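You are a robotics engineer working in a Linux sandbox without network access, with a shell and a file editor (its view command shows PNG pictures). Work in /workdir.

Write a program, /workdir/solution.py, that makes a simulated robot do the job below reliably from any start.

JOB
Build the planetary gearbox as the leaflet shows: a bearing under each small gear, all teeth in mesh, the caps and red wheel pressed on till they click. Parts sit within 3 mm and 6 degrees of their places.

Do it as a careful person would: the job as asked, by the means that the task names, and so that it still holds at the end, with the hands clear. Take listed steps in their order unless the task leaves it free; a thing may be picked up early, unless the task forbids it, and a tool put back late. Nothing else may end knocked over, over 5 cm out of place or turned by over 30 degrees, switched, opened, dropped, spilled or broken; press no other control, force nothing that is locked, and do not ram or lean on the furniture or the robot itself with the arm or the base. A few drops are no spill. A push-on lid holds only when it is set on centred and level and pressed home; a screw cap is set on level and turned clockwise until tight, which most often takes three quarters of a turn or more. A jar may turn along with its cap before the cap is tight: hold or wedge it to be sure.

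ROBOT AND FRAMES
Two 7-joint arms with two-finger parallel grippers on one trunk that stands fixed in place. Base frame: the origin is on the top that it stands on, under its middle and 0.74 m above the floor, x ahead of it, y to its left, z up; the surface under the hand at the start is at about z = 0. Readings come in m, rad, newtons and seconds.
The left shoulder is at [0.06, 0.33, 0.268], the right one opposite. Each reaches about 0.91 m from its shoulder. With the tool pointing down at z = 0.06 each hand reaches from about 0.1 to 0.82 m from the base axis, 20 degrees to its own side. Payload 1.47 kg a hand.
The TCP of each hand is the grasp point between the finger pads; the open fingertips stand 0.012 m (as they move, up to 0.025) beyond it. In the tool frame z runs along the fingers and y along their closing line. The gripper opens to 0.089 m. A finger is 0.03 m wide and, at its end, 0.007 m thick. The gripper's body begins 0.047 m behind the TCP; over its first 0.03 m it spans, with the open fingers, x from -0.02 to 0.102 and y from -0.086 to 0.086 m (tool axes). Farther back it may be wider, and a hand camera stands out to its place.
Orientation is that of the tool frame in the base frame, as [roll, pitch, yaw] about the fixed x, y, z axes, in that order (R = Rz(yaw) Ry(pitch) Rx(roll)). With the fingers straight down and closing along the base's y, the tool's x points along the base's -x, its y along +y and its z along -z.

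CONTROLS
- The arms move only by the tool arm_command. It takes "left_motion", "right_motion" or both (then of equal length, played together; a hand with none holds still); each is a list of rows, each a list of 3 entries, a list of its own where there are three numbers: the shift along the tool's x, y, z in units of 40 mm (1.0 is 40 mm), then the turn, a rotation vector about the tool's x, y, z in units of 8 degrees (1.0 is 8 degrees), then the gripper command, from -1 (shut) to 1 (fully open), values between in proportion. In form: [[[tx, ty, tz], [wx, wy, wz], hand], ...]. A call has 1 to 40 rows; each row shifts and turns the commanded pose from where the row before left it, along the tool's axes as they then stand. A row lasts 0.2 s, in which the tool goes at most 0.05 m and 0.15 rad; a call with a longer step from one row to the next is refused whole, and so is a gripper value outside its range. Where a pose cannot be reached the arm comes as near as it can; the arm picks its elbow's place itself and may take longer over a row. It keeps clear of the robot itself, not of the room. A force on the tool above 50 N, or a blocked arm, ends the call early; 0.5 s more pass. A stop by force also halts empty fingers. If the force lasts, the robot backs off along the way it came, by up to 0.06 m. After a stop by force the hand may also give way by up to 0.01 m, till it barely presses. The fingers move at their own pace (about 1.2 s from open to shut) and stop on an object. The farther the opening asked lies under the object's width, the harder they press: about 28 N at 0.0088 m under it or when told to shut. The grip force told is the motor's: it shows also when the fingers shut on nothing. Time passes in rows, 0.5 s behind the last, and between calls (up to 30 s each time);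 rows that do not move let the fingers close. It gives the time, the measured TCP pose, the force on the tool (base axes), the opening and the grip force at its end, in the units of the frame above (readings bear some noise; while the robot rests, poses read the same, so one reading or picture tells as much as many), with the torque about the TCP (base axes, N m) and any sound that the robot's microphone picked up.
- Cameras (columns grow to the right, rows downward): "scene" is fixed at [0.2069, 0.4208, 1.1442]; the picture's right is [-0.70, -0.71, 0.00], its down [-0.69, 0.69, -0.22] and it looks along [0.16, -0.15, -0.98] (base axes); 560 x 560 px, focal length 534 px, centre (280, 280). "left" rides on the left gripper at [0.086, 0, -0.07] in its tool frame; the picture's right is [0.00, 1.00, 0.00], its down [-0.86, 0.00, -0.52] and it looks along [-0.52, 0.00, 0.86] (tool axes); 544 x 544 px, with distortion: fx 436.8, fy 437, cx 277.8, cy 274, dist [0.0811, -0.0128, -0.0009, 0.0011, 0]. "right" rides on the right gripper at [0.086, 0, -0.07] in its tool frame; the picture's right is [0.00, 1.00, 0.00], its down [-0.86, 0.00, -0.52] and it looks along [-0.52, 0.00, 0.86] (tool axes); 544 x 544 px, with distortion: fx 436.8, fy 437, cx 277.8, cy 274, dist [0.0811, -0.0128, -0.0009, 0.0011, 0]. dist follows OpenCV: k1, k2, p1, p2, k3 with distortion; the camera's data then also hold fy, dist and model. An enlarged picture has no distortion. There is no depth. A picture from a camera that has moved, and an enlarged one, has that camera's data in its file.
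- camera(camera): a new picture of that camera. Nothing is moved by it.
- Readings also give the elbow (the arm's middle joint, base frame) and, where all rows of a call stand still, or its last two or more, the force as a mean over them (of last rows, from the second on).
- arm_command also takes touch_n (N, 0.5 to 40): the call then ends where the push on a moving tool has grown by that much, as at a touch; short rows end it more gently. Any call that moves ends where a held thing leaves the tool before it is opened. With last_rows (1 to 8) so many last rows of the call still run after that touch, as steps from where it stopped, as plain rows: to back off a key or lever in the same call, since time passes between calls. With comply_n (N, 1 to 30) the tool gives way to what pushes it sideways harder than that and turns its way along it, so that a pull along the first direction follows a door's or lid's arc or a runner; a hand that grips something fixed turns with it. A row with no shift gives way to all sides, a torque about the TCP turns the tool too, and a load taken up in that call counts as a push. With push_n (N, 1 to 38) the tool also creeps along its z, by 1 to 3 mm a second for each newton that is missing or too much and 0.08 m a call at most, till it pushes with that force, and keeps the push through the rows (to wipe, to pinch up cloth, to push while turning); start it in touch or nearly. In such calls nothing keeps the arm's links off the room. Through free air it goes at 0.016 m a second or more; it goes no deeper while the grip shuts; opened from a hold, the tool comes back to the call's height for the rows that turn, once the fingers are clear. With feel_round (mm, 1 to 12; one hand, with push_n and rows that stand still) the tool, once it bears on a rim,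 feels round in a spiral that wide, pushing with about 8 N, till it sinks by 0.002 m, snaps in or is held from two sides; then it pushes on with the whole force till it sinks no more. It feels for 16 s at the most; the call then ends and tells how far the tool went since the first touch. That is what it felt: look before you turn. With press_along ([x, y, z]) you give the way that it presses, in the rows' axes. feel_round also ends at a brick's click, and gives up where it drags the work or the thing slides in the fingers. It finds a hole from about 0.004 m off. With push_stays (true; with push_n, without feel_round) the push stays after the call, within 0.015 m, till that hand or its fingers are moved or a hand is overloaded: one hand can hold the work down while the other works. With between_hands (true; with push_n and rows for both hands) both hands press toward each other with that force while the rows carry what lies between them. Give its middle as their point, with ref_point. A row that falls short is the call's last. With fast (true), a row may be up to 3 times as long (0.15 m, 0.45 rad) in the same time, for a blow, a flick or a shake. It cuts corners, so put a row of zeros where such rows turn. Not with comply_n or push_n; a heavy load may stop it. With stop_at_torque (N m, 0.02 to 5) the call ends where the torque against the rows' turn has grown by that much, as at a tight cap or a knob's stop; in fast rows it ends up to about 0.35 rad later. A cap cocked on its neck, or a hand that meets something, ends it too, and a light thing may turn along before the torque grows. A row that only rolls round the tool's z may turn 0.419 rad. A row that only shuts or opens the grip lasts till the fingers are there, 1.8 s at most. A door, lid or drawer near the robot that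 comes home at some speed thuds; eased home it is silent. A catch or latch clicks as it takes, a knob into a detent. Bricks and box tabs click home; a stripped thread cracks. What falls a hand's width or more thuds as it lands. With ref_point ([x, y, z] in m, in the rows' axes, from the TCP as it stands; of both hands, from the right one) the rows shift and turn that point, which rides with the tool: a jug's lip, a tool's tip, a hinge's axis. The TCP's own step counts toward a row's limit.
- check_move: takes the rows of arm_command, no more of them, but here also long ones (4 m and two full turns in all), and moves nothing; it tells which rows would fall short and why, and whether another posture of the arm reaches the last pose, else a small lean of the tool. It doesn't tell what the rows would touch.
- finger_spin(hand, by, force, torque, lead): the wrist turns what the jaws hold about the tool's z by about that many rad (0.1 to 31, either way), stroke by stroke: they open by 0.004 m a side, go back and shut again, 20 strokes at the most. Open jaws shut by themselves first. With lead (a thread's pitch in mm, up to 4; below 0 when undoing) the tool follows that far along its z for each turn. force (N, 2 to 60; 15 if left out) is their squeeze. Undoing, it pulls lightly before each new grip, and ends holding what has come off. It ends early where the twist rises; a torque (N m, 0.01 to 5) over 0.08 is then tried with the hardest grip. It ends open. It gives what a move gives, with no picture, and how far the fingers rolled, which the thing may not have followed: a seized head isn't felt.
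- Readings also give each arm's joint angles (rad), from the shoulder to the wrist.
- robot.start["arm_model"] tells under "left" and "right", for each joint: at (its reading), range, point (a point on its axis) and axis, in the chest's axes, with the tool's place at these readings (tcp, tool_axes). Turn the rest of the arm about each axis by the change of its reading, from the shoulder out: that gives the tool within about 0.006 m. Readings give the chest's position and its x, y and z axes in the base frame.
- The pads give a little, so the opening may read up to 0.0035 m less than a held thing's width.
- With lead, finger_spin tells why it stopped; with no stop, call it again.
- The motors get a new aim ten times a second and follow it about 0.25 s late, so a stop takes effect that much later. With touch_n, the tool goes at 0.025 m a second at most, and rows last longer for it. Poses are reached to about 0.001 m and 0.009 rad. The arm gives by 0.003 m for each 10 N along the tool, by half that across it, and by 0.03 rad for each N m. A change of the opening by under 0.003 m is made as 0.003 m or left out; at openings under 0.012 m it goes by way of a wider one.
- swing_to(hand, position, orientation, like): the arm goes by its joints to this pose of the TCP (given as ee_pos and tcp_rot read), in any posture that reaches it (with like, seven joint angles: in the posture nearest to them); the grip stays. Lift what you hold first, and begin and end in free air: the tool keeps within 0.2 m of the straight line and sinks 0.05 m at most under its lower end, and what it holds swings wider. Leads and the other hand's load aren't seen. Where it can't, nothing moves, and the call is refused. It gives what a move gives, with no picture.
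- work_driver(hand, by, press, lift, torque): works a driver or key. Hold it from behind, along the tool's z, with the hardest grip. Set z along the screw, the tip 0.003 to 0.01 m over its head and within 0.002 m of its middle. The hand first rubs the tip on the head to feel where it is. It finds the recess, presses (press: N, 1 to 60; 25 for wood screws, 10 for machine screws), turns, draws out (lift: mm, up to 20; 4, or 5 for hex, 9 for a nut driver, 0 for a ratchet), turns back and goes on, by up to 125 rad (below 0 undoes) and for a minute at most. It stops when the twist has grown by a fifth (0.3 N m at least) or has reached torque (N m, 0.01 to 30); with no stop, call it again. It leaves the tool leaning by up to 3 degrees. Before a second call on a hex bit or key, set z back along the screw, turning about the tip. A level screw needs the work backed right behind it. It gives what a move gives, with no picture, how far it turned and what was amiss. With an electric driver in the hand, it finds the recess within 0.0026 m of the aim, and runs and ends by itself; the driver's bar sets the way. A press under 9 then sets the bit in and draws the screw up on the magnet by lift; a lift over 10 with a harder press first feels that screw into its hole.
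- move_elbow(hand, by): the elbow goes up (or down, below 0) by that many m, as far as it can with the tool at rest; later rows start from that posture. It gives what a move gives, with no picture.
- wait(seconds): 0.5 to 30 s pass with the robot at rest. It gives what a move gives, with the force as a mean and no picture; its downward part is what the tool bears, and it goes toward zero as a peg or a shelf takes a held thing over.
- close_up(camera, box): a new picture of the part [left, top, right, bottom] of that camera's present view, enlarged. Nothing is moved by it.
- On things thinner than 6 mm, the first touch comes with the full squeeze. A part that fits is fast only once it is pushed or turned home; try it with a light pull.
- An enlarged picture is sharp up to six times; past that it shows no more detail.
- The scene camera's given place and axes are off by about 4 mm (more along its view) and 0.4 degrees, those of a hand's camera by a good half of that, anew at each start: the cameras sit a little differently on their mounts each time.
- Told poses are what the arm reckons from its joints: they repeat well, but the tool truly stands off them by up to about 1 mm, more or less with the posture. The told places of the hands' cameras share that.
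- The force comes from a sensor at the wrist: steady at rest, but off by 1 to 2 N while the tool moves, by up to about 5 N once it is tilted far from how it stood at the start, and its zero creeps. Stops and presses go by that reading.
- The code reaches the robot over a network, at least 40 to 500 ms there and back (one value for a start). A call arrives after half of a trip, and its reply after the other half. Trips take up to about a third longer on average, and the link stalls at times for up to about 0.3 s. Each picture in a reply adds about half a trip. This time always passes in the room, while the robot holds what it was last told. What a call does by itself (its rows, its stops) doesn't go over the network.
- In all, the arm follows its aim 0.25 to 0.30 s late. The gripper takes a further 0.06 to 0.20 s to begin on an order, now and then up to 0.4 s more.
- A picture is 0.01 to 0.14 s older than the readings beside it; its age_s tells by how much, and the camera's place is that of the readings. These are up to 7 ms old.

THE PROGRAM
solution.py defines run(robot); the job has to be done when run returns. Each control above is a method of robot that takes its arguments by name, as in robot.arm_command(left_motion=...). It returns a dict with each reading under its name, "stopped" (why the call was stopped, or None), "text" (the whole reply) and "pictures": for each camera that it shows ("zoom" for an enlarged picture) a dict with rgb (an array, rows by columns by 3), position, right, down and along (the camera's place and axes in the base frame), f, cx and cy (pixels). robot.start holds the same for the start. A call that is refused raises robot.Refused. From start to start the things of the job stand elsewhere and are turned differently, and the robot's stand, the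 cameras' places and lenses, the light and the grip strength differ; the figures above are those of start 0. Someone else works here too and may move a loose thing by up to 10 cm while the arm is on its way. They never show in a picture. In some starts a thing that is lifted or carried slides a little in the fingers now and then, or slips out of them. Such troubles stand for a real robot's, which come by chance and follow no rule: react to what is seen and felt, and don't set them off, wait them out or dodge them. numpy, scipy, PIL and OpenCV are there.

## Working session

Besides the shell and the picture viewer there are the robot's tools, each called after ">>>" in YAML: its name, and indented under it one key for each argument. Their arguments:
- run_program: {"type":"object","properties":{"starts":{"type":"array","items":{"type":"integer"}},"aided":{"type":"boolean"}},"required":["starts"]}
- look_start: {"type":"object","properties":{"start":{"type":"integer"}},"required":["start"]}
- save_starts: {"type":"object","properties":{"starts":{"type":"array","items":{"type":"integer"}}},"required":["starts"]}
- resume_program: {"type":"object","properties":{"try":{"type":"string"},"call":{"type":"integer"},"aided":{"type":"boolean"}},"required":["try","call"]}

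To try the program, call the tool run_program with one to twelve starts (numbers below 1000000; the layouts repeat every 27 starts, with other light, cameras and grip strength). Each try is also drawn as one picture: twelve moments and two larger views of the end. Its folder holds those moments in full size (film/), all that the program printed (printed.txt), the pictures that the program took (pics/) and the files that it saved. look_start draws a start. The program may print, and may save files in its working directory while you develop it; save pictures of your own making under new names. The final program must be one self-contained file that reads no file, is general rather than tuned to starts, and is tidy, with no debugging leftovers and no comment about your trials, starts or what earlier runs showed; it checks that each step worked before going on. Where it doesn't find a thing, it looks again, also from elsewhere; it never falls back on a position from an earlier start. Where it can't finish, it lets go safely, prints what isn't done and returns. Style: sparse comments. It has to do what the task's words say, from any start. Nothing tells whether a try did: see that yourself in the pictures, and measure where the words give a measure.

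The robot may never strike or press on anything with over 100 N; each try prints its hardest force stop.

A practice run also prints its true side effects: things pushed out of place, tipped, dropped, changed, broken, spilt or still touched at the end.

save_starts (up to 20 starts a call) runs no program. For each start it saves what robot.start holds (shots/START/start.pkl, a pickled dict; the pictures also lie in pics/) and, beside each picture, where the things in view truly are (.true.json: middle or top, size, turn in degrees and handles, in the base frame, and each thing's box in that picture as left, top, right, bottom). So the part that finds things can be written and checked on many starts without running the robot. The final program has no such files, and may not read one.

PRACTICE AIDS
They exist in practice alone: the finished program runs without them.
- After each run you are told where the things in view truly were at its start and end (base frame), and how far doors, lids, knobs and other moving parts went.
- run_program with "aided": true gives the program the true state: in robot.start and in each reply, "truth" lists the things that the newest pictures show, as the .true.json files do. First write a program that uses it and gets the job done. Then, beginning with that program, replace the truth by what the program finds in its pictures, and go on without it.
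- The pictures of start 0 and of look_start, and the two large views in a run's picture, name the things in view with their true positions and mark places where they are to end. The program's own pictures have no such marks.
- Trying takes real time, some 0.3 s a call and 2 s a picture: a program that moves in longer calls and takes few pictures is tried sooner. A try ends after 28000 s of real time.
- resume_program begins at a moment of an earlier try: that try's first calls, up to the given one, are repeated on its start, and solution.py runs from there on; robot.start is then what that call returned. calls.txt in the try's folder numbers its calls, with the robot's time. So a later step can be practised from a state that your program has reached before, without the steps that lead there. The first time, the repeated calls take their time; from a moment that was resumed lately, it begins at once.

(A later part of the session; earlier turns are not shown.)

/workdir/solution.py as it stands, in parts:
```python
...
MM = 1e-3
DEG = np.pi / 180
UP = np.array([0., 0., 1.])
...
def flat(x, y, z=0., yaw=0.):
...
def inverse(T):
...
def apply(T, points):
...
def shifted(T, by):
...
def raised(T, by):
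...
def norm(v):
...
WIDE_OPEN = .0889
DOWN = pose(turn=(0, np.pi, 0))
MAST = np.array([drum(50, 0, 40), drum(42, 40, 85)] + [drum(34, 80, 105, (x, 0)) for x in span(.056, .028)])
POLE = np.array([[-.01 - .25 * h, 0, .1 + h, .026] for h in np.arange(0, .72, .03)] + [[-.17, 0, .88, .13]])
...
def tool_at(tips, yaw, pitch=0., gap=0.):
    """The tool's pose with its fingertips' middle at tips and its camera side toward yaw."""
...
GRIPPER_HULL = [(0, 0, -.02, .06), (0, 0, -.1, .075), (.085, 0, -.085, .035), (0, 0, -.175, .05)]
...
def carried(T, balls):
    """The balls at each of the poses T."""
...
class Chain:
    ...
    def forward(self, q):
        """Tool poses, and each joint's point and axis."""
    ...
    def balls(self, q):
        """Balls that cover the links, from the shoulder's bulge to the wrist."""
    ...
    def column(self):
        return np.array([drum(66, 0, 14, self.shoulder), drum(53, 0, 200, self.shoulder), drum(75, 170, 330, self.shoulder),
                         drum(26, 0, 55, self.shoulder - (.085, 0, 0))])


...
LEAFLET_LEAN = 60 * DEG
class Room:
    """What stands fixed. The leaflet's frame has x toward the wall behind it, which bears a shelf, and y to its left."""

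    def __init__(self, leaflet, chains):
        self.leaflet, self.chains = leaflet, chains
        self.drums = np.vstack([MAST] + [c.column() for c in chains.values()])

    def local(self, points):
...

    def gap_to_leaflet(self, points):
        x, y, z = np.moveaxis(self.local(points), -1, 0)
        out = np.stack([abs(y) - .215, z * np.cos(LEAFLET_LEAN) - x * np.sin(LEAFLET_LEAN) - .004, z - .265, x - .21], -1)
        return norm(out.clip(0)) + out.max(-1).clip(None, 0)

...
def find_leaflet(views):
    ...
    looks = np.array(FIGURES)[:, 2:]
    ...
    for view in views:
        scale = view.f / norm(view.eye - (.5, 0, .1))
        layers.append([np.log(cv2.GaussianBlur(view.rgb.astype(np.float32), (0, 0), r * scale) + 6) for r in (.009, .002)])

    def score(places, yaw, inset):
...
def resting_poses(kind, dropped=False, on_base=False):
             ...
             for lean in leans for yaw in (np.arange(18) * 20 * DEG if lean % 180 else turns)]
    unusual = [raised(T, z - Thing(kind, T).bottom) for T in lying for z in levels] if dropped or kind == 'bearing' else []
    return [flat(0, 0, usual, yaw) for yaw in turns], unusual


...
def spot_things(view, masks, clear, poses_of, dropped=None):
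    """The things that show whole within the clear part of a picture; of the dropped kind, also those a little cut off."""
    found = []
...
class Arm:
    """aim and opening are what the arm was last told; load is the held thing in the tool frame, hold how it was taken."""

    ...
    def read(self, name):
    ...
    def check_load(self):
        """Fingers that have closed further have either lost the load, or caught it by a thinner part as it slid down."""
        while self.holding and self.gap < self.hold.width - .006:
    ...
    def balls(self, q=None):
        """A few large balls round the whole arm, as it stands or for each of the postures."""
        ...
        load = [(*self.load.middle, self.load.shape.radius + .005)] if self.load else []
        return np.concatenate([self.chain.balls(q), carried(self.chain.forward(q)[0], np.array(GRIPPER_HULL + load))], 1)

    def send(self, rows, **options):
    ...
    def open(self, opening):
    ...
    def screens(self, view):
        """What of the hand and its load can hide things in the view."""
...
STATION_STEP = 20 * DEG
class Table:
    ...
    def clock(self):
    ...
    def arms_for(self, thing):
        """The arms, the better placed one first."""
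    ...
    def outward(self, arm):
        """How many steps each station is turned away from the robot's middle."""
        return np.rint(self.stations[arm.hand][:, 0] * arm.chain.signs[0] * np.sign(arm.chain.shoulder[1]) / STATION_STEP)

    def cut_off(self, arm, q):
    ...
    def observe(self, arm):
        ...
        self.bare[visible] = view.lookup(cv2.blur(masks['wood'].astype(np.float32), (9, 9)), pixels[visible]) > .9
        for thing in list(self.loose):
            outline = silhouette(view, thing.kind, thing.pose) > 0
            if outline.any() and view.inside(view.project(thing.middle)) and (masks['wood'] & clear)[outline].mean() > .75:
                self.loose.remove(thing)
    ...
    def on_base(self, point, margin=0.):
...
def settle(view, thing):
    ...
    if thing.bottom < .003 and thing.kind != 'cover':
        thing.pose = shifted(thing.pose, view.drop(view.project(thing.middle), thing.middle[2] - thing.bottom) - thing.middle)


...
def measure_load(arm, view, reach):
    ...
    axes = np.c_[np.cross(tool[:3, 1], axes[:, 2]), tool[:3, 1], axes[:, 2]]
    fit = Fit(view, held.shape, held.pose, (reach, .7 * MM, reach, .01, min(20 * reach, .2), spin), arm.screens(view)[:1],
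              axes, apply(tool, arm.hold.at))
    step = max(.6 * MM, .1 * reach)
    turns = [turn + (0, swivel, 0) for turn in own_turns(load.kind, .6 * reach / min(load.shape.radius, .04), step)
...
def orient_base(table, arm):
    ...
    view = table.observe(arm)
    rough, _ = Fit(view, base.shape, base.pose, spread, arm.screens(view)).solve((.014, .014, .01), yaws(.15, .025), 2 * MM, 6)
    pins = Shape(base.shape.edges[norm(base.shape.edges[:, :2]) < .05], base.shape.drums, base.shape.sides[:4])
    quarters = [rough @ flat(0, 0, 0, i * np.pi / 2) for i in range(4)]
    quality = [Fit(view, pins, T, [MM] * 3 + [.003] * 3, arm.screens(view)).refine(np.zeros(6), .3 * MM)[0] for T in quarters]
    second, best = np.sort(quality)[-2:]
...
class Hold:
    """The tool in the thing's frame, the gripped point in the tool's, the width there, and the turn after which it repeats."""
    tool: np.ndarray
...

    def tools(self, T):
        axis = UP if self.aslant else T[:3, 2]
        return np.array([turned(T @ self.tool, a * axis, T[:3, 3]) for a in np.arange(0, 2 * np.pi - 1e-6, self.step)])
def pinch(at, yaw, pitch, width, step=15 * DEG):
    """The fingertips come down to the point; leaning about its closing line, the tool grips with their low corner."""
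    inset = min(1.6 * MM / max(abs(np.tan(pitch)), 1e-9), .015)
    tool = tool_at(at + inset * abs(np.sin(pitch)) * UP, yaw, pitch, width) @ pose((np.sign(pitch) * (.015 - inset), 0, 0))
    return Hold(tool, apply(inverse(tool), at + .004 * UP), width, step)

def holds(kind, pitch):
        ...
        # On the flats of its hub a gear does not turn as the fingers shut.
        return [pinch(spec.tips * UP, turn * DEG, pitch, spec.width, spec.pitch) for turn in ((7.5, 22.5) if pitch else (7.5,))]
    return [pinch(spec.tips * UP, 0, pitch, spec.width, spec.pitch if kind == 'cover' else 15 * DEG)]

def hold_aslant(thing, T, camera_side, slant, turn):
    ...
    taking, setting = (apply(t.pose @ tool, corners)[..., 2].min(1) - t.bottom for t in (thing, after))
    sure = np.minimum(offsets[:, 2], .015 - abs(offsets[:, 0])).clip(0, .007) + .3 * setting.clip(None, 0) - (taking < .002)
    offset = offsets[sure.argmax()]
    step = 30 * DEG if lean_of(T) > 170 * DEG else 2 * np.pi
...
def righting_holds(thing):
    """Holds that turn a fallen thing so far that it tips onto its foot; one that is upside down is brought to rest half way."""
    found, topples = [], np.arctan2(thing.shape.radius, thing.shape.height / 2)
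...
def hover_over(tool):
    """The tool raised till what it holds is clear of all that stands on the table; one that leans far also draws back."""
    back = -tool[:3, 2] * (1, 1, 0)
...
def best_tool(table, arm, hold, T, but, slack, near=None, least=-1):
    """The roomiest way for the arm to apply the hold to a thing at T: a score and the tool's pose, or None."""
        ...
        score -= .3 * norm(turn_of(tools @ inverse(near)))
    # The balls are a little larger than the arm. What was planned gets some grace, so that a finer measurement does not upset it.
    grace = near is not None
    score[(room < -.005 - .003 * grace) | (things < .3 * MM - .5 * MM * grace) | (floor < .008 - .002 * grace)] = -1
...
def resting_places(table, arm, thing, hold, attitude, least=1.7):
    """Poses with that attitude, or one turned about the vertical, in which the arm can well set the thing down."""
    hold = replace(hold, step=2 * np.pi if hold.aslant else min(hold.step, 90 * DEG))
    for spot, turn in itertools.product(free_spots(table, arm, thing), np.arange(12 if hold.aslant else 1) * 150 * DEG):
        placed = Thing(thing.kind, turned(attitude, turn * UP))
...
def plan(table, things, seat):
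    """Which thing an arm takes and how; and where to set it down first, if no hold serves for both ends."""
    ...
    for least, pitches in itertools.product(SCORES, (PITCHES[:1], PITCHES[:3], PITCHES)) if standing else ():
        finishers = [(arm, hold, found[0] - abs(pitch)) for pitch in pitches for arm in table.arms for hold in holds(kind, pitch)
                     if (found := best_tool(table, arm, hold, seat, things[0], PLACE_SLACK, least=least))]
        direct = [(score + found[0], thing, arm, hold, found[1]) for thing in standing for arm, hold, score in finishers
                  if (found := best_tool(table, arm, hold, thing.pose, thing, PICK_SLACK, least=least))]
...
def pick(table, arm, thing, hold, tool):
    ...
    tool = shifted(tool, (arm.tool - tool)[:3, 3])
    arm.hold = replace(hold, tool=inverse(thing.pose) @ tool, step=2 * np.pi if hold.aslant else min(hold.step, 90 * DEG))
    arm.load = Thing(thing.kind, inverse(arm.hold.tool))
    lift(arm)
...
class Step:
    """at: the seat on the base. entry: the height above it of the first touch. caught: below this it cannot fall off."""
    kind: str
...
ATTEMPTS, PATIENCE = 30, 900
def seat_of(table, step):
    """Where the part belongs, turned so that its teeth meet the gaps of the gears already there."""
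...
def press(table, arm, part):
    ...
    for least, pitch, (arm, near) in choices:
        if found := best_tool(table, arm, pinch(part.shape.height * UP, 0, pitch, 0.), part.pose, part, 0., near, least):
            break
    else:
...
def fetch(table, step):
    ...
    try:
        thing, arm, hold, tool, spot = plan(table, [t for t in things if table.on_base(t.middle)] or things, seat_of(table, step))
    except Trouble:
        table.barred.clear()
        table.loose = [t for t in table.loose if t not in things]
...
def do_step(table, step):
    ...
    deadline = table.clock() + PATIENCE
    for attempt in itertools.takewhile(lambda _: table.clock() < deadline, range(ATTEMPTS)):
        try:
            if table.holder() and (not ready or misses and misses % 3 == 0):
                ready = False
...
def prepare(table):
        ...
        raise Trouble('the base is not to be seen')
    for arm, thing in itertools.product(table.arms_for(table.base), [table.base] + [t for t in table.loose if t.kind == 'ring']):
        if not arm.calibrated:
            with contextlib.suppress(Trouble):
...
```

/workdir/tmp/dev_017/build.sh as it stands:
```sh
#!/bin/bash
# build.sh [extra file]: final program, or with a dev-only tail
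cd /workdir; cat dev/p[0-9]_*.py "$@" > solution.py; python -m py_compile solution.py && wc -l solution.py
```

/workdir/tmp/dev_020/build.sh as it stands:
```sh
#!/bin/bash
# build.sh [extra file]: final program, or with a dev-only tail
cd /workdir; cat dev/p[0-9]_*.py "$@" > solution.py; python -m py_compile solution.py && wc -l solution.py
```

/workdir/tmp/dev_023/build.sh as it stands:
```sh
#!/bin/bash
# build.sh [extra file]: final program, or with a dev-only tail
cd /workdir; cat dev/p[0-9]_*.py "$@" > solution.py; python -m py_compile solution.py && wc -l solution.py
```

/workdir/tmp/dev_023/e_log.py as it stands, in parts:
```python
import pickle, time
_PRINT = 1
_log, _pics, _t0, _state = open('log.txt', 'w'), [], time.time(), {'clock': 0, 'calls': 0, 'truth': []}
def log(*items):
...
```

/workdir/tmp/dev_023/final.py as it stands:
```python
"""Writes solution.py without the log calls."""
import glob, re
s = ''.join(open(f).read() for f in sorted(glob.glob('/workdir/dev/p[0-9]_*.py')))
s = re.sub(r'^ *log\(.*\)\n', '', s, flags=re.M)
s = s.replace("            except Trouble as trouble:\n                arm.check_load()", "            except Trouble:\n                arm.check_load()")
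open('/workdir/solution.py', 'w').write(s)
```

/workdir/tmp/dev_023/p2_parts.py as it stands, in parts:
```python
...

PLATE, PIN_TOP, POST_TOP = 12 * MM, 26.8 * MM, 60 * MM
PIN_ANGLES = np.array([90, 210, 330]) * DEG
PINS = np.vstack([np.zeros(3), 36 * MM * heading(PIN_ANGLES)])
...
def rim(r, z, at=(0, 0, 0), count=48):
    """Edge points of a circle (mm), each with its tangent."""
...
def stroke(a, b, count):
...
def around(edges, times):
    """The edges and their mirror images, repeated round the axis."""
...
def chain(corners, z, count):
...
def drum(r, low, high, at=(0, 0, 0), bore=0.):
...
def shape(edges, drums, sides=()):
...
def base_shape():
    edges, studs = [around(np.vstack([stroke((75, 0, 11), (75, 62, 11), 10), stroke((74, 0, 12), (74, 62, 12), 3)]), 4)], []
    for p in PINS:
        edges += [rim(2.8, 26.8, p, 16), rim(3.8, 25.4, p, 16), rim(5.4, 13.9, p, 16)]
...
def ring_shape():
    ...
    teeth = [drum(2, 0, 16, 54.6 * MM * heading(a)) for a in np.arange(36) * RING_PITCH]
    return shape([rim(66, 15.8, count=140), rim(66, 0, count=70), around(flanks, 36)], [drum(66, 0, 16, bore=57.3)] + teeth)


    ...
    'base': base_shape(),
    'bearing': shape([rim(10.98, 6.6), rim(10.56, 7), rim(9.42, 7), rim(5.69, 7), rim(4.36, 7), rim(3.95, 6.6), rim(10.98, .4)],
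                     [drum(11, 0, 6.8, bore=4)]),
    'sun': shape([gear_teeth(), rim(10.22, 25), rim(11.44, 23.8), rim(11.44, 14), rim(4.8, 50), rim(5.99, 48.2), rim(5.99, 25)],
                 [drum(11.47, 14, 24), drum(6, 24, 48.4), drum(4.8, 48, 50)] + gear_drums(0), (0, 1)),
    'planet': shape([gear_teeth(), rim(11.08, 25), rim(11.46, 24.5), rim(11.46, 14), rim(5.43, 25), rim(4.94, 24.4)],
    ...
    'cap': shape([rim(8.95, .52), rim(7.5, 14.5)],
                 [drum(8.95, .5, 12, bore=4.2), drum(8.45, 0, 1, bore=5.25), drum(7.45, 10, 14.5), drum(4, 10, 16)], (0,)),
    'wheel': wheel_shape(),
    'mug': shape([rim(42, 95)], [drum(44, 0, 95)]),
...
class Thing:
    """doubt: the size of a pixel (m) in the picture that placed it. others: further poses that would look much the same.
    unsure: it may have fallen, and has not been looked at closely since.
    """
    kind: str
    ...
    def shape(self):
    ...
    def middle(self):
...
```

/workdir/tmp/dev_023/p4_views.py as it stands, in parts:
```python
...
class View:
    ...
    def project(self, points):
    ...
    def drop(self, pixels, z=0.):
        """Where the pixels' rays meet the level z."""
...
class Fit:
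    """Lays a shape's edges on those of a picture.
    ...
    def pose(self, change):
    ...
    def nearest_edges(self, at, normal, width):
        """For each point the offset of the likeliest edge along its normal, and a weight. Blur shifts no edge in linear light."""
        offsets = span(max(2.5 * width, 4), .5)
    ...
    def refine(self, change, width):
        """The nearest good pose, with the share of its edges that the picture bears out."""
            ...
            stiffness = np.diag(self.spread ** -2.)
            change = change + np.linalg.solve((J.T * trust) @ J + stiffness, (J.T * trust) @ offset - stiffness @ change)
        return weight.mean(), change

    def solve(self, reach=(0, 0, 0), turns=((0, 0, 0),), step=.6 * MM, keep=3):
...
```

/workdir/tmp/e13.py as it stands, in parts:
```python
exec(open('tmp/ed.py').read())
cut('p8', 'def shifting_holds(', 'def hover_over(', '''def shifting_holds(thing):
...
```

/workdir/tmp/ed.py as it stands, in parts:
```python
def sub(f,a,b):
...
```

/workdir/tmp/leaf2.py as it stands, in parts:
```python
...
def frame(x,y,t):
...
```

```bash
cd /workdir; sed -n 168,174p dev/p2_parts.py; sed -n 178,184p dev/p4_views.py; cat > tmp/tidy.py <<'EOF'
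exec(open('tmp/ed.py').read())
sub('p2', "PLATE, PIN_TOP, POST_TOP = 12 * MM, 26.8 * MM, 60 * MM\n", "")
sub('p3', "DOWN = pose(turn=(0, np.pi, 0))\n", "")
sub('p2', "    edges, studs = [around(np.vstack([stroke((75, 0, 11), (75, 62, 11), 10), stroke((74, 0, 12), (74, 62, 12), 3)]), 4)], []\n",
    "    border = np.vstack([stroke((75, 0, 11), (75, 62, 11), 10), stroke((74, 0, 12), (74, 62, 12), 3)])\n    edges, studs = [around(border, 4)], []\n")
sub('p2', "around(flanks, 36)], [drum(66, 0, 16, bore=57.3)] + teeth)", "around(flanks, 36)],\n                 [drum(66, 0, 16, bore=57.3)] + teeth)")
sub('p2', "rim(4.36, 7), rim(3.95, 6.6), rim(10.98, .4)],\n                     [drum(11, 0, 6.8, bore=4)]),",
    "rim(4.36, 7), rim(3.95, 6.6),\n                      rim(10.98, .4)], [drum(11, 0, 6.8, bore=4)]),")
sub('p2', "rim(4.8, 50), rim(5.99, 48.2), rim(5.99, 25)],", "rim(4.8, 50), rim(5.99, 48.2),\n                  rim(5.99, 25)],")
sub('p2', "drum(7.45, 10, 14.5), drum(4, 10, 16)], (0,)),", "drum(7.45, 10, 14.5), drum(4, 10, 16)],\n                 (0,)),")
sub('p2', "that placed it. others: further poses that would look much the same.\n", "that placed it.\n    others: further poses that would look much the same.\n")
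sub('p3', "drum(53, 0, 200, self.shoulder), drum(75, 170, 330, self.shoulder),\n                         drum(26,",
    "drum(53, 0, 200, self.shoulder),\n                         drum(75, 170, 330, self.shoulder), drum(26,")
sub('p3', "What stands fixed. The leaflet's frame has x toward the wall behind it, which bears a shelf, and y to its left.",
    "What stands fixed. The leaflet's frame has x toward the wall and shelf behind it, and y to its left.")
sub('p3', "        out = np.stack([abs(y) - .215, z * np.cos(LEAFLET_LEAN) - x * np.sin(LEAFLET_LEAN) - .004, z - .265, x - .21], -1)\n",
    "        before = z * np.cos(LEAFLET_LEAN) - x * np.sin(LEAFLET_LEAN)\n        out = np.stack([abs(y) - .215, before - .004, z - .265, x - .21], -1)\n")
sub('p4', "For each point the offset of the likeliest edge along its normal, and a weight. Blur shifts no edge in linear light.",
    "For each point the offset of the likeliest edge, and a weight. Blur shifts no edge in linear light.")
sub('p4', "            change = change + np.linalg.solve((J.T * trust) @ J + stiffness, (J.T * trust) @ offset - stiffness @ change)\n",
    "            weighted = J.T * trust\n            change = change + np.linalg.solve(weighted @ J + stiffness, weighted @ offset - stiffness @ change)\n")
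sub('p5', "        scale = view.f / norm(view.eye - (.5, 0, .1))\n        layers.append([np.log(cv2.GaussianBlur(view.rgb.astype(np.float32), (0, 0), r * scale) + 6) for r in (.009, .002)])\n",
    "        rgb, scale = view.rgb.astype(np.float32), view.f / norm(view.eye - (.5, 0, .1))\n        layers.append([np.log(cv2.GaussianBlur(rgb, (0, 0), r * scale) + 6) for r in (.009, .002)])\n")
sub('p5', "    unusual = [raised(T, z - Thing(kind, T).bottom) for T in lying for z in levels] if dropped or kind == 'bearing' else []\n    return [flat(0, 0, usual, yaw) for yaw in turns], unusual\n",
    "    unusual = [raised(T, z - Thing(kind, T).bottom) for T in lying for z in levels if dropped or kind == 'bearing']\n    return [flat(0, 0, usual, yaw) for yaw in turns], unusual\n")
sub('p5', "The things that show whole within the clear part of a picture; of the dropped kind, also those a little cut off.",
    "The things that show whole in the clear part of a picture; of the dropped kind, also those a little cut off.")
sub('p6', "aim and opening are what the arm was last told; load is the held thing in the tool frame, hold how it was taken.",
    "aim, opening: what the arm was last told. load: the held thing in the tool frame. hold: how it was taken.")
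sub('p6', "Fingers that have closed further have either lost the load, or caught it by a thinner part as it slid down.",
    "Fingers that have closed further have lost the load, or caught it by a thinner part as it slid down.")
sub('p6', "        return np.concatenate([self.chain.balls(q), carried(self.chain.forward(q)[0], np.array(GRIPPER_HULL + load))], 1)\n",
    "        hull = carried(self.chain.forward(q)[0], np.array(GRIPPER_HULL + load))\n        return np.concatenate([self.chain.balls(q), hull], 1)\n")
sub('p7', "        return np.rint(self.stations[arm.hand][:, 0] * arm.chain.signs[0] * np.sign(arm.chain.shoulder[1]) / STATION_STEP)\n",
    "        side = arm.chain.signs[0] * np.sign(arm.chain.shoulder[1])\n        return np.rint(self.stations[arm.hand][:, 0] * side / STATION_STEP)\n")
sub('p7', "        for thing in list(self.loose):\n", "        empty = masks['wood'] & clear\n        for thing in list(self.loose):\n")
sub('p7', "(masks['wood'] & clear)[outline].mean() > .75", "empty[outline].mean() > .75")
sub('p8', "        thing.pose = shifted(thing.pose, view.drop(view.project(thing.middle), thing.middle[2] - thing.bottom) - thing.middle)\n",
    "        middle = view.drop(view.project(thing.middle), thing.middle[2] - thing.bottom)\n        thing.pose = shifted(thing.pose, middle - thing.middle)\n")
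sub('p8', "    fit = Fit(view, held.shape, held.pose, (reach, .7 * MM, reach, .01, min(20 * reach, .2), spin), arm.screens(view)[:1],\n              axes, apply(tool, arm.hold.at))\n",
    "    spread = (reach, .7 * MM, reach, .01, min(20 * reach, .2), spin)\n    fit = Fit(view, held.shape, held.pose, spread, arm.screens(view)[:1], axes, apply(tool, arm.hold.at))\n")
sub('p8', "    rough, _ = Fit(view, base.shape, base.pose, spread, arm.screens(view)).solve(", "    screens = arm.screens(view)\n    rough, _ = Fit(view, base.shape, base.pose, spread, screens).solve(")
sub('p8', "[MM] * 3 + [.003] * 3, arm.screens(view)).refine(", "[MM] * 3 + [.003] * 3, screens).refine(")
sub('p8', '''    """The tool in the thing's frame, the gripped point in the tool's, the width there, and the turn after which it repeats."""''',
    '''    """tool: in the thing's frame. at: the gripped point in the tool's. step: the turn after which the hold repeats."""''')
sub('p8', "    tool = tool_at(at + inset * abs(np.sin(pitch)) * UP, yaw, pitch, width) @ pose((np.sign(pitch) * (.015 - inset), 0, 0))\n",
    "    corner = pose((np.sign(pitch) * (.015 - inset), 0, 0))\n    tool = tool_at(at + inset * abs(np.sin(pitch)) * UP, yaw, pitch, width) @ corner\n")
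sub('p8', "        return [pinch(spec.tips * UP, turn * DEG, pitch, spec.width, spec.pitch) for turn in ((7.5, 22.5) if pitch else (7.5,))]\n",
    "        flats = (7.5, 22.5) if pitch else (7.5,)\n        return [pinch(spec.tips * UP, turn * DEG, pitch, spec.width, spec.pitch) for turn in flats]\n")
sub('p8', "    sure = np.minimum(offsets[:, 2], .015 - abs(offsets[:, 0])).clip(0, .007) + .3 * setting.clip(None, 0) - (taking < .002)\n",
    "    overlap = np.minimum(offsets[:, 2], .015 - abs(offsets[:, 0])).clip(0, .007)\n    sure = overlap + .3 * setting.clip(None, 0) - (taking < .002)\n")
sub('p8', "Holds that turn a fallen thing so far that it tips onto its foot; one that is upside down is brought to rest half way.",
    "Holds that turn a fallen thing till it tips onto its foot; one that is upside down comes to rest half way.")
sub('p8', "The tool raised till what it holds is clear of all that stands on the table; one that leans far also draws back.",
    "The tool raised till its load is clear of all that stands on the table; one that leans far also draws back.")
sub('p8', "    # The balls are a little larger than the arm. What was planned gets some grace, so that a finer measurement does not upset it.\n",
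    "    # What was planned gets some grace, so that a finer measurement does not upset it.\n")
sub('p8', "        finishers = [(arm, hold, found[0] - abs(pitch)) for pitch in pitches for arm in table.arms for hold in holds(kind, pitch)\n",
    "        finishers = [(arm, hold, found[0] - abs(pitch))\n                     for pitch in pitches for arm in table.arms for hold in holds(kind, pitch)\n")
sub('p8', "    arm.hold = replace(hold, tool=inverse(thing.pose) @ tool, step=2 * np.pi if hold.aslant else min(hold.step, 90 * DEG))\n",
    "    arm.hold = replace(hold.once_taken(), tool=inverse(thing.pose) @ tool)\n")
sub('p8', "    hold = replace(hold, step=2 * np.pi if hold.aslant else min(hold.step, 90 * DEG))\n", "    hold = hold.once_taken()\n")
sub('p8', "    def tools(self, T):\n", "    def once_taken(self):\n        return replace(self, step=2 * np.pi if self.aslant else min(self.step, 90 * DEG))\n\n    def tools(self, T):\n")
sub('p9', "at: the seat on the base. entry: the height above it of the first touch. caught: below this it cannot fall off.",
    "at: the seat on the base. entry: the height of the first touch. caught: below this it cannot fall off.")
sub('p9', "        if found := best_tool(table, arm, pinch(part.shape.height * UP, 0, pitch, 0.), part.pose, part, 0., near, least):\n",
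    "        hold = pinch(part.shape.height * UP, 0, pitch, 0.)\n        if found := best_tool(table, arm, hold, part.pose, part, 0., near, least):\n")
sub('p9', "    try:\n        thing, arm, hold, tool, spot = plan(table, [t for t in things if table.on_base(t.middle)] or things, seat_of(table, step))\n",
    "    in_the_way = [t for t in things if table.on_base(t.middle)]\n    try:\n        thing, arm, hold, tool, spot = plan(table, in_the_way or things, seat_of(table, step))\n")
sub('p9', "    for arm, thing in itertools.product(table.arms_for(table.base), [table.base] + [t for t in table.loose if t.kind == 'ring']):\n",
    "    targets = [table.base] + [t for t in table.loose if t.kind == 'ring']\n    for arm, thing in itertools.product(table.arms_for(table.base), targets):\n")
sub('p9', "    for attempt in itertools.takewhile(lambda _: table.clock() < deadline, range(ATTEMPTS)):\n        log('----', step.kind, attempt)\n",
    "    for _ in range(ATTEMPTS):\n        if table.clock() > deadline:\n            break\n        log('----', step.kind, _)\n")
EOF
python tmp/tidy.py && sed -i 's/^_PRINT = 1/DOWN = pose(turn=(0, np.pi, 0))\n_PRINT = 1/' dev/e_log.py; awk 'length>120 && $0 !~ /^ *log\(/ {print FILENAME":"FNR": "$0}' dev/p[0-9]_*.py; python dev/final.py; python -m py_compile solution.py; python tmp/unused.py; cat dev/p4_views.py
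```

```text
@dataclass(eq=False)
class Thing:
    """doubt: the size of a pixel (m) in the picture that placed it. others: further poses that would look much the same.
    unsure: it may have fallen, and has not been looked at closely since.
    """
    kind: str
            J = np.einsum('pij,pi->pj', slope, normal)
            trust = weight * min(1., 60 / len(edges)) / (.6 * w) ** 2
            stiffness = np.diag(self.spread ** -2.)
            change = change + np.linalg.solve((J.T * trust) @ J + stiffness, (J.T * trust) @ offset - stiffness @ change)
        return weight.mean(), change

    def solve(self, reach=(0, 0, 0), turns=((0, 0, 0),), step=.6 * MM, keep=3):
unused def run


# ---------------------------------------------------------------- pictures

class View:
    """A picture with its camera; mount corrects the told place of a hand camera."""

    def __init__(self, picture, mount=np.eye(4)):
        told = pose(picture['position'])
        told[:3, :3] = Rotation.from_matrix(np.transpose([picture[k] for k in ('right', 'down', 'along')])).as_matrix()
        self.told, self.frame = told, told @ mount
        self.rgb = np.ascontiguousarray(picture['rgb'])
        self.f = picture['f']
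        self.centre = np.array([picture['cx'], picture['cy']]) - .5
        self.bend = picture['dist'][:2] if picture.get('dist') is not None else (0, 0)
        self.size = np.array(self.rgb.shape[1::-1])

    @property
    def eye(self):
        return self.frame[:3, 3]

    def stretch(self, u):
        r2 = np.minimum((u * u).sum(-1, keepdims=True), 2)
        return 1 + r2 * (self.bend[0] + r2 * self.bend[1])

    def project(self, points):
        q = (np.asarray(points) - self.eye) @ self.frame[:3, :3]
        u = q[..., :2] / np.maximum(q[..., 2:], 1e-3)
        return np.clip(u * self.stretch(u) * self.f + self.centre, -2e4, 2e4)

    def drop(self, pixels, z=0.):
        """Where the pixels' rays meet the level z."""
        u = v = (np.asarray(pixels, float) - self.centre) / self.f
        for _ in range(5):
            v = u / self.stretch(v)
        ray = np.concatenate([v, np.ones_like(v[..., :1])], -1) @ self.frame[:3, :3].T
        return self.eye + ray * (z - self.eye[2]) / np.minimum(ray[..., 2:], -1e-3)

    def inside(self, pixels, margin=0):
        return np.all((pixels >= margin) & (pixels <= self.size - 1 - margin), -1)

    def scale(self, point):
        """Pixels per metre at a point."""
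        return self.f / max((point - self.eye) @ self.frame[:3, 2], .02)

    def lookup(self, image, pixels):
        i = np.clip(np.rint(pixels).astype(int), 0, self.size - 1)
        return image[i[..., 1], i[..., 0]]

    def tones(self, blur):
        return cv2.GaussianBlur(np.sqrt(self.rgb.astype(np.float32) + 4), (0, 0), blur)


def behind_drums(points, eye, drums, slack=.25 * MM):
    """Which points the drums hide from the eye (all in the drums' frame)."""
    ray = unit(eye - points)[:, None]
    start = points[:, None, :2] - drums[:, :2]
    rise = np.where(abs(ray[..., 2]) < 1e-6, 1e-6, ray[..., 2])
    ends = np.stack([(drums[:, 3] + slack - points[:, 2:]) / rise, (drums[:, 4] - slack - points[:, 2:]) / rise])
    near, far = np.maximum(ends.min(0), 0), np.minimum(ends.max(0), norm(eye - points)[:, None])
    way = ray[..., :2]
    closest = np.clip(-(start * way).sum(-1) / np.maximum((way * way).sum(-1), 1e-9), near, far)
    least = norm(start + closest[..., None] * way)
    most = np.maximum(norm(start + near[..., None] * way), norm(start + far[..., None] * way))
    return ((far > near) & (least < drums[:, 2] - slack) & (most > drums[:, 5] + slack)).any(1)


def behind_boxes(points, eye, boxes):
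    way = (eye - points)[:, None]
    way = np.where(abs(way) < 1e-9, 1e-9, way)
    ends = np.stack([(boxes[:, 0] - points[:, None]) / way, (boxes[:, 1] - points[:, None]) / way])
    return (np.maximum(ends.min(0).max(-1), 0) < np.minimum(ends.max(0).min(-1), 1)).any(1)


def hidden(points, eye, screens):
    """screens: pairs of a pose and the drums or boxes that stand there."""
    out = np.zeros(len(points), bool)
    for T, solids in screens:
        test = behind_drums if solids.ndim == 2 else behind_boxes
        out |= test(apply(inverse(T), points), apply(inverse(T), eye), solids)
    return out


def visible_edges(view, form, T, screens):
    eye = apply(inverse(T), view.eye)
    edges = [form.edges]
    for x, y, r, low, high, _ in form.sides:
        away = apart(eye, (x, y))
        if away > 1.5 * r:
            for sign in (-1, 1):
                foot = (x, y, 0) + r * heading(np.arctan2(eye[1] - y, eye[0] - x) + sign * np.arccos(r / away))
                count = int(np.clip((high - low) / (1.5 * MM), 3, 20))
                edges.append(stroke((foot + low * UP) / MM, (foot + high * UP) / MM, count))
    edges = np.vstack(edges)
    points = apply(T, edges[:, :3])
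    seen = view.inside(view.project(points), 4) & ~hidden(points, view.eye, [(T, form.drums), *screens])
    return edges[seen]


def edge_pixels(view, edges, T):
    """Where the edges fall in the picture, and their normals there."""
    at = view.project(apply(T, edges[:, :3]))
    along = unit(view.project(apply(T, edges[:, :3] + 1e-4 * edges[:, 3:])) - at)
    return at, along[:, ::-1] * [-1, 1]


class Fit:
    """Lays a shape's edges on those of a picture.

    spread: how far the pose may be off, as shifts along and turns about the columns of axes.
    """

    def __init__(self, view, form, guess, spread, screens=(), axes=np.eye(3), pivot=None):
        self.view, self.form, self.guess, self.screens, self.axes = view, form, guess, screens, axes
        self.spread = np.array(spread, float)
        self.pivot = apply(guess, form.height / 2 * UP) if pivot is None else pivot
        self.scale = view.scale(self.pivot)
        self.tones = view.tones(.8)
        self.light = cv2.GaussianBlur((view.rgb.astype(np.float32) / 255) ** 2.2, (0, 0), .8)
        self.noise = max(np.median(norm(np.diff(self.tones, axis=1))), .012)

    def pose(self, change):
        return shifted(turned(self.guess, self.axes @ change[3:], self.pivot), self.axes @ change[:3])

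    def slopes(self, edges, change):
        at, normal = edge_pixels(self.view, edges, self.pose(change))
        moved = [self.view.project(apply(self.pose(change + d), edges[:, :3])) for d in 1e-5 * np.eye(6)]
        return at, normal, (np.stack(moved, -1) - at[..., None]) / 1e-5

    def search(self, shifts, turns, step, keep):
        """The best few of a grid of shifts and turns."""
        blur = max(.5 * step * self.scale, 1.)
        tones = self.view.tones(blur)
        gx, gy = (cv2.Sobel(tones, cv2.CV_32F, *d) * blur / 8 for d in ((1, 0), (0, 1)))
        tensor = np.stack([(gx * gx).sum(-1), 2 * (gx * gy).sum(-1), (gy * gy).sum(-1)], -1)
        found = []
        for turn in turns:
            change = np.r_[0, 0, 0, turn]
            edges = visible_edges(self.view, self.form, self.pose(change), self.screens)
            if len(edges) < 12:
                continue
            at, n, slope = self.slopes(edges[np.random.default_rng(0).permutation(len(edges))[:260]], change)
            t = self.view.lookup(tensor, at + np.einsum('pij,sj->spi', slope[..., :3], shifts))
            across = (t * np.c_[n[:, 0] ** 2, n[:, 0] * n[:, 1], n[:, 1] ** 2]).sum(-1)
            total = t[..., 0] + t[..., 2]
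            score = ((2 * across - total).clip(0) / (total + 1e-9) * np.sqrt(total) / (np.sqrt(total) + .25)).mean(1)
            found += [(score[i], np.r_[shifts[i], turn]) for i in np.argsort(-score)[:30]]
        best = []
        for _, change in sorted(found, key=lambda f: -f[0]):
            reach = np.r_[1, 1, 1, [self.form.radius] * 3]
            if len(best) < keep and all(norm((change - other) * reach) > 1.9 * step for other in best):
                best.append(change)
        return best

    def nearest_edges(self, at, normal, width):
        """For each point the offset of the likeliest edge, and a weight. Blur shifts no edge in linear light."""
        offsets = span(max(2.5 * width, 4), .5)
        where = (at[:, None] + offsets[:, None] * normal[:, None]).astype(np.float32)
        profiles = (cv2.remap(image, where[..., 0], where[..., 1], cv2.INTER_CUBIC, borderMode=cv2.BORDER_REPLICATE)
                    for image in (self.light, self.tones))
        rise, contrast = (norm(p[:, 2:] - p[:, :-2]) for p in profiles)
        before, mid, after, contrast = rise[:, :-2], rise[:, 1:-1], rise[:, 2:], contrast[:, 1:-1] ** 2
        place = offsets[2:-2] + .25 * (after - before) / np.maximum(2 * mid - before - after, 1e-9)
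        worth = np.where((mid >= before) & (mid > after), contrast / (contrast + (3.5 * self.noise) ** 2), 0)
        worth = worth * np.exp(-.5 * (place / width) ** 2)
        rows, best = np.arange(len(at)), worth.argmax(1)
        return np.clip(place[rows, best], -3 * width, 3 * width), worth[rows, best]

    def refine(self, change, width):
        """The nearest good pose, with the share of its edges that the picture bears out."""
        for i, w in enumerate(np.r_[np.geomspace(max(width * self.scale, 1.3), 1.3, 9), 1.3, 1.3, 1.3]):
            if i % 4 == 0:
                edges = visible_edges(self.view, self.form, self.pose(change), self.screens)
                if len(edges) < 12:
                    return 0., change
            at, normal, slope = self.slopes(edges, change)
            offset, weight = self.nearest_edges(at, normal, w)
            J = np.einsum('pij,pi->pj', slope, normal)
            trust = weight * min(1., 60 / len(edges)) / (.6 * w) ** 2
            stiffness = np.diag(self.spread ** -2.)
            weighted = J.T * trust
            change = change + np.linalg.solve(weighted @ J + stiffness, weighted @ offset - stiffness @ change)
        return weight.mean(), change

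    def solve(self, reach=(0, 0, 0), turns=((0, 0, 0),), step=.6 * MM, keep=3):
        starts = self.search(grid(*(span(r, step) for r in reach)), turns, step, keep)
        quality, change = max((self.refine(change, .5 * step) for change in [np.zeros(6), *starts]), key=lambda t: t[0])
        return self.pose(change), quality


def yaws(half, step):
    return span(half, step)[:, None] * UP
```

```bash
cd /workdir; for r in 015 016 017 018 021 023; do echo "== $r $(ls -d runs/${r}_* 2>/dev/null | wc -l)"; cat runs/${r}_*/log.txt 2>/dev/null | grep -E "TROUBLE" | sed -E 's/^\[[^]]*\] //; s/(bearing|sun|planet|spacer|cap|wheel)/X/' | sort | uniq -c | sort -rn | head -12; done; grep -l "sought" runs/*/log.txt
```

```text
== 015 12
     85 TROUBLE there is no way to bring the X to its place
     75 TROUBLE the X lies otherwise than it seemed
     60 TROUBLE what looked like a X is none
     31 TROUBLE the X has slipped out
     25 TROUBLE the X does not go in
      9 TROUBLE the X is no longer there
      3 TROUBLE the X is not between the fingers
      1 TROUBLE the ring has slipped out
      1 TROUBLE the fingers met something above the X
== 016 8
     96 TROUBLE index 0 is out of bounds for axis 0 with size 0
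     12 TROUBLE no X is to be seen
      8 TROUBLE the X lies otherwise than it seemed
      2 TROUBLE there is no room for the X
      2 TROUBLE the X is no longer there
      2 TROUBLE the X has slipped out
      1 TROUBLE what looked like a X is none
      1 TROUBLE there is no way to bring the X to its place
      1 TROUBLE the fingers met something above the X
      1 TROUBLE the X is not between the fingers
== 017 6
      7 TROUBLE the fingers met something above the X
      7 TROUBLE the X is not between the fingers
      6 TROUBLE there is no way to bring the X to its place
      5 TROUBLE what looked like a X is none
      3 TROUBLE the X lies otherwise than it seemed
      3 TROUBLE the X is no longer there
      3 TROUBLE the X has slipped out
      1 TROUBLE there is no room to take the X
== 018 12
     17 TROUBLE what looked like a X is none
     10 TROUBLE the X lies otherwise than it seemed
      4 TROUBLE the X is no longer there
      3 TROUBLE the X is not between the fingers
      3 TROUBLE the X has slipped out
      3 TROUBLE something lies on the bare place
      2 TROUBLE there is no room to take the X
      1 TROUBLE the ring is not in its place
      1 TROUBLE the ring is not between the fingers
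      1 TROUBLE the ring is no longer there
      1 TROUBLE the cover does not go in
      1 TROUBLE final what looked like a X is none
== 021 12
     11 TROUBLE the X has slipped out
      4 TROUBLE the X is no longer there
      3 TROUBLE the right arm finds no free way
      3 TROUBLE the left arm would meet the robot
      3 TROUBLE the X is not between the fingers
      3 TROUBLE the X does not go in
      1 TROUBLE there is no room to take the cover
      1 TROUBLE the ring has slipped out
      1 TROUBLE the fingers met something above the X
      1 TROUBLE the X lies otherwise than it seemed
      1 TROUBLE the X is not in its place
== 023 12
      3 TROUBLE the X has slipped out
      1 TROUBLE what looked like a X is none
      1 TROUBLE there is no room to take the cover
      1 TROUBLE there is no room to take the X
      1 TROUBLE the left arm would meet the robot
      1 TROUBLE the X is not between the fingers
      1 TROUBLE the X is no longer there
      1 TROUBLE the X does not go in
runs/014_start59/log.txt
```

```bash
cd /workdir; dev/build.sh dev/e_log.py
```

```text
2243 solution.py
```

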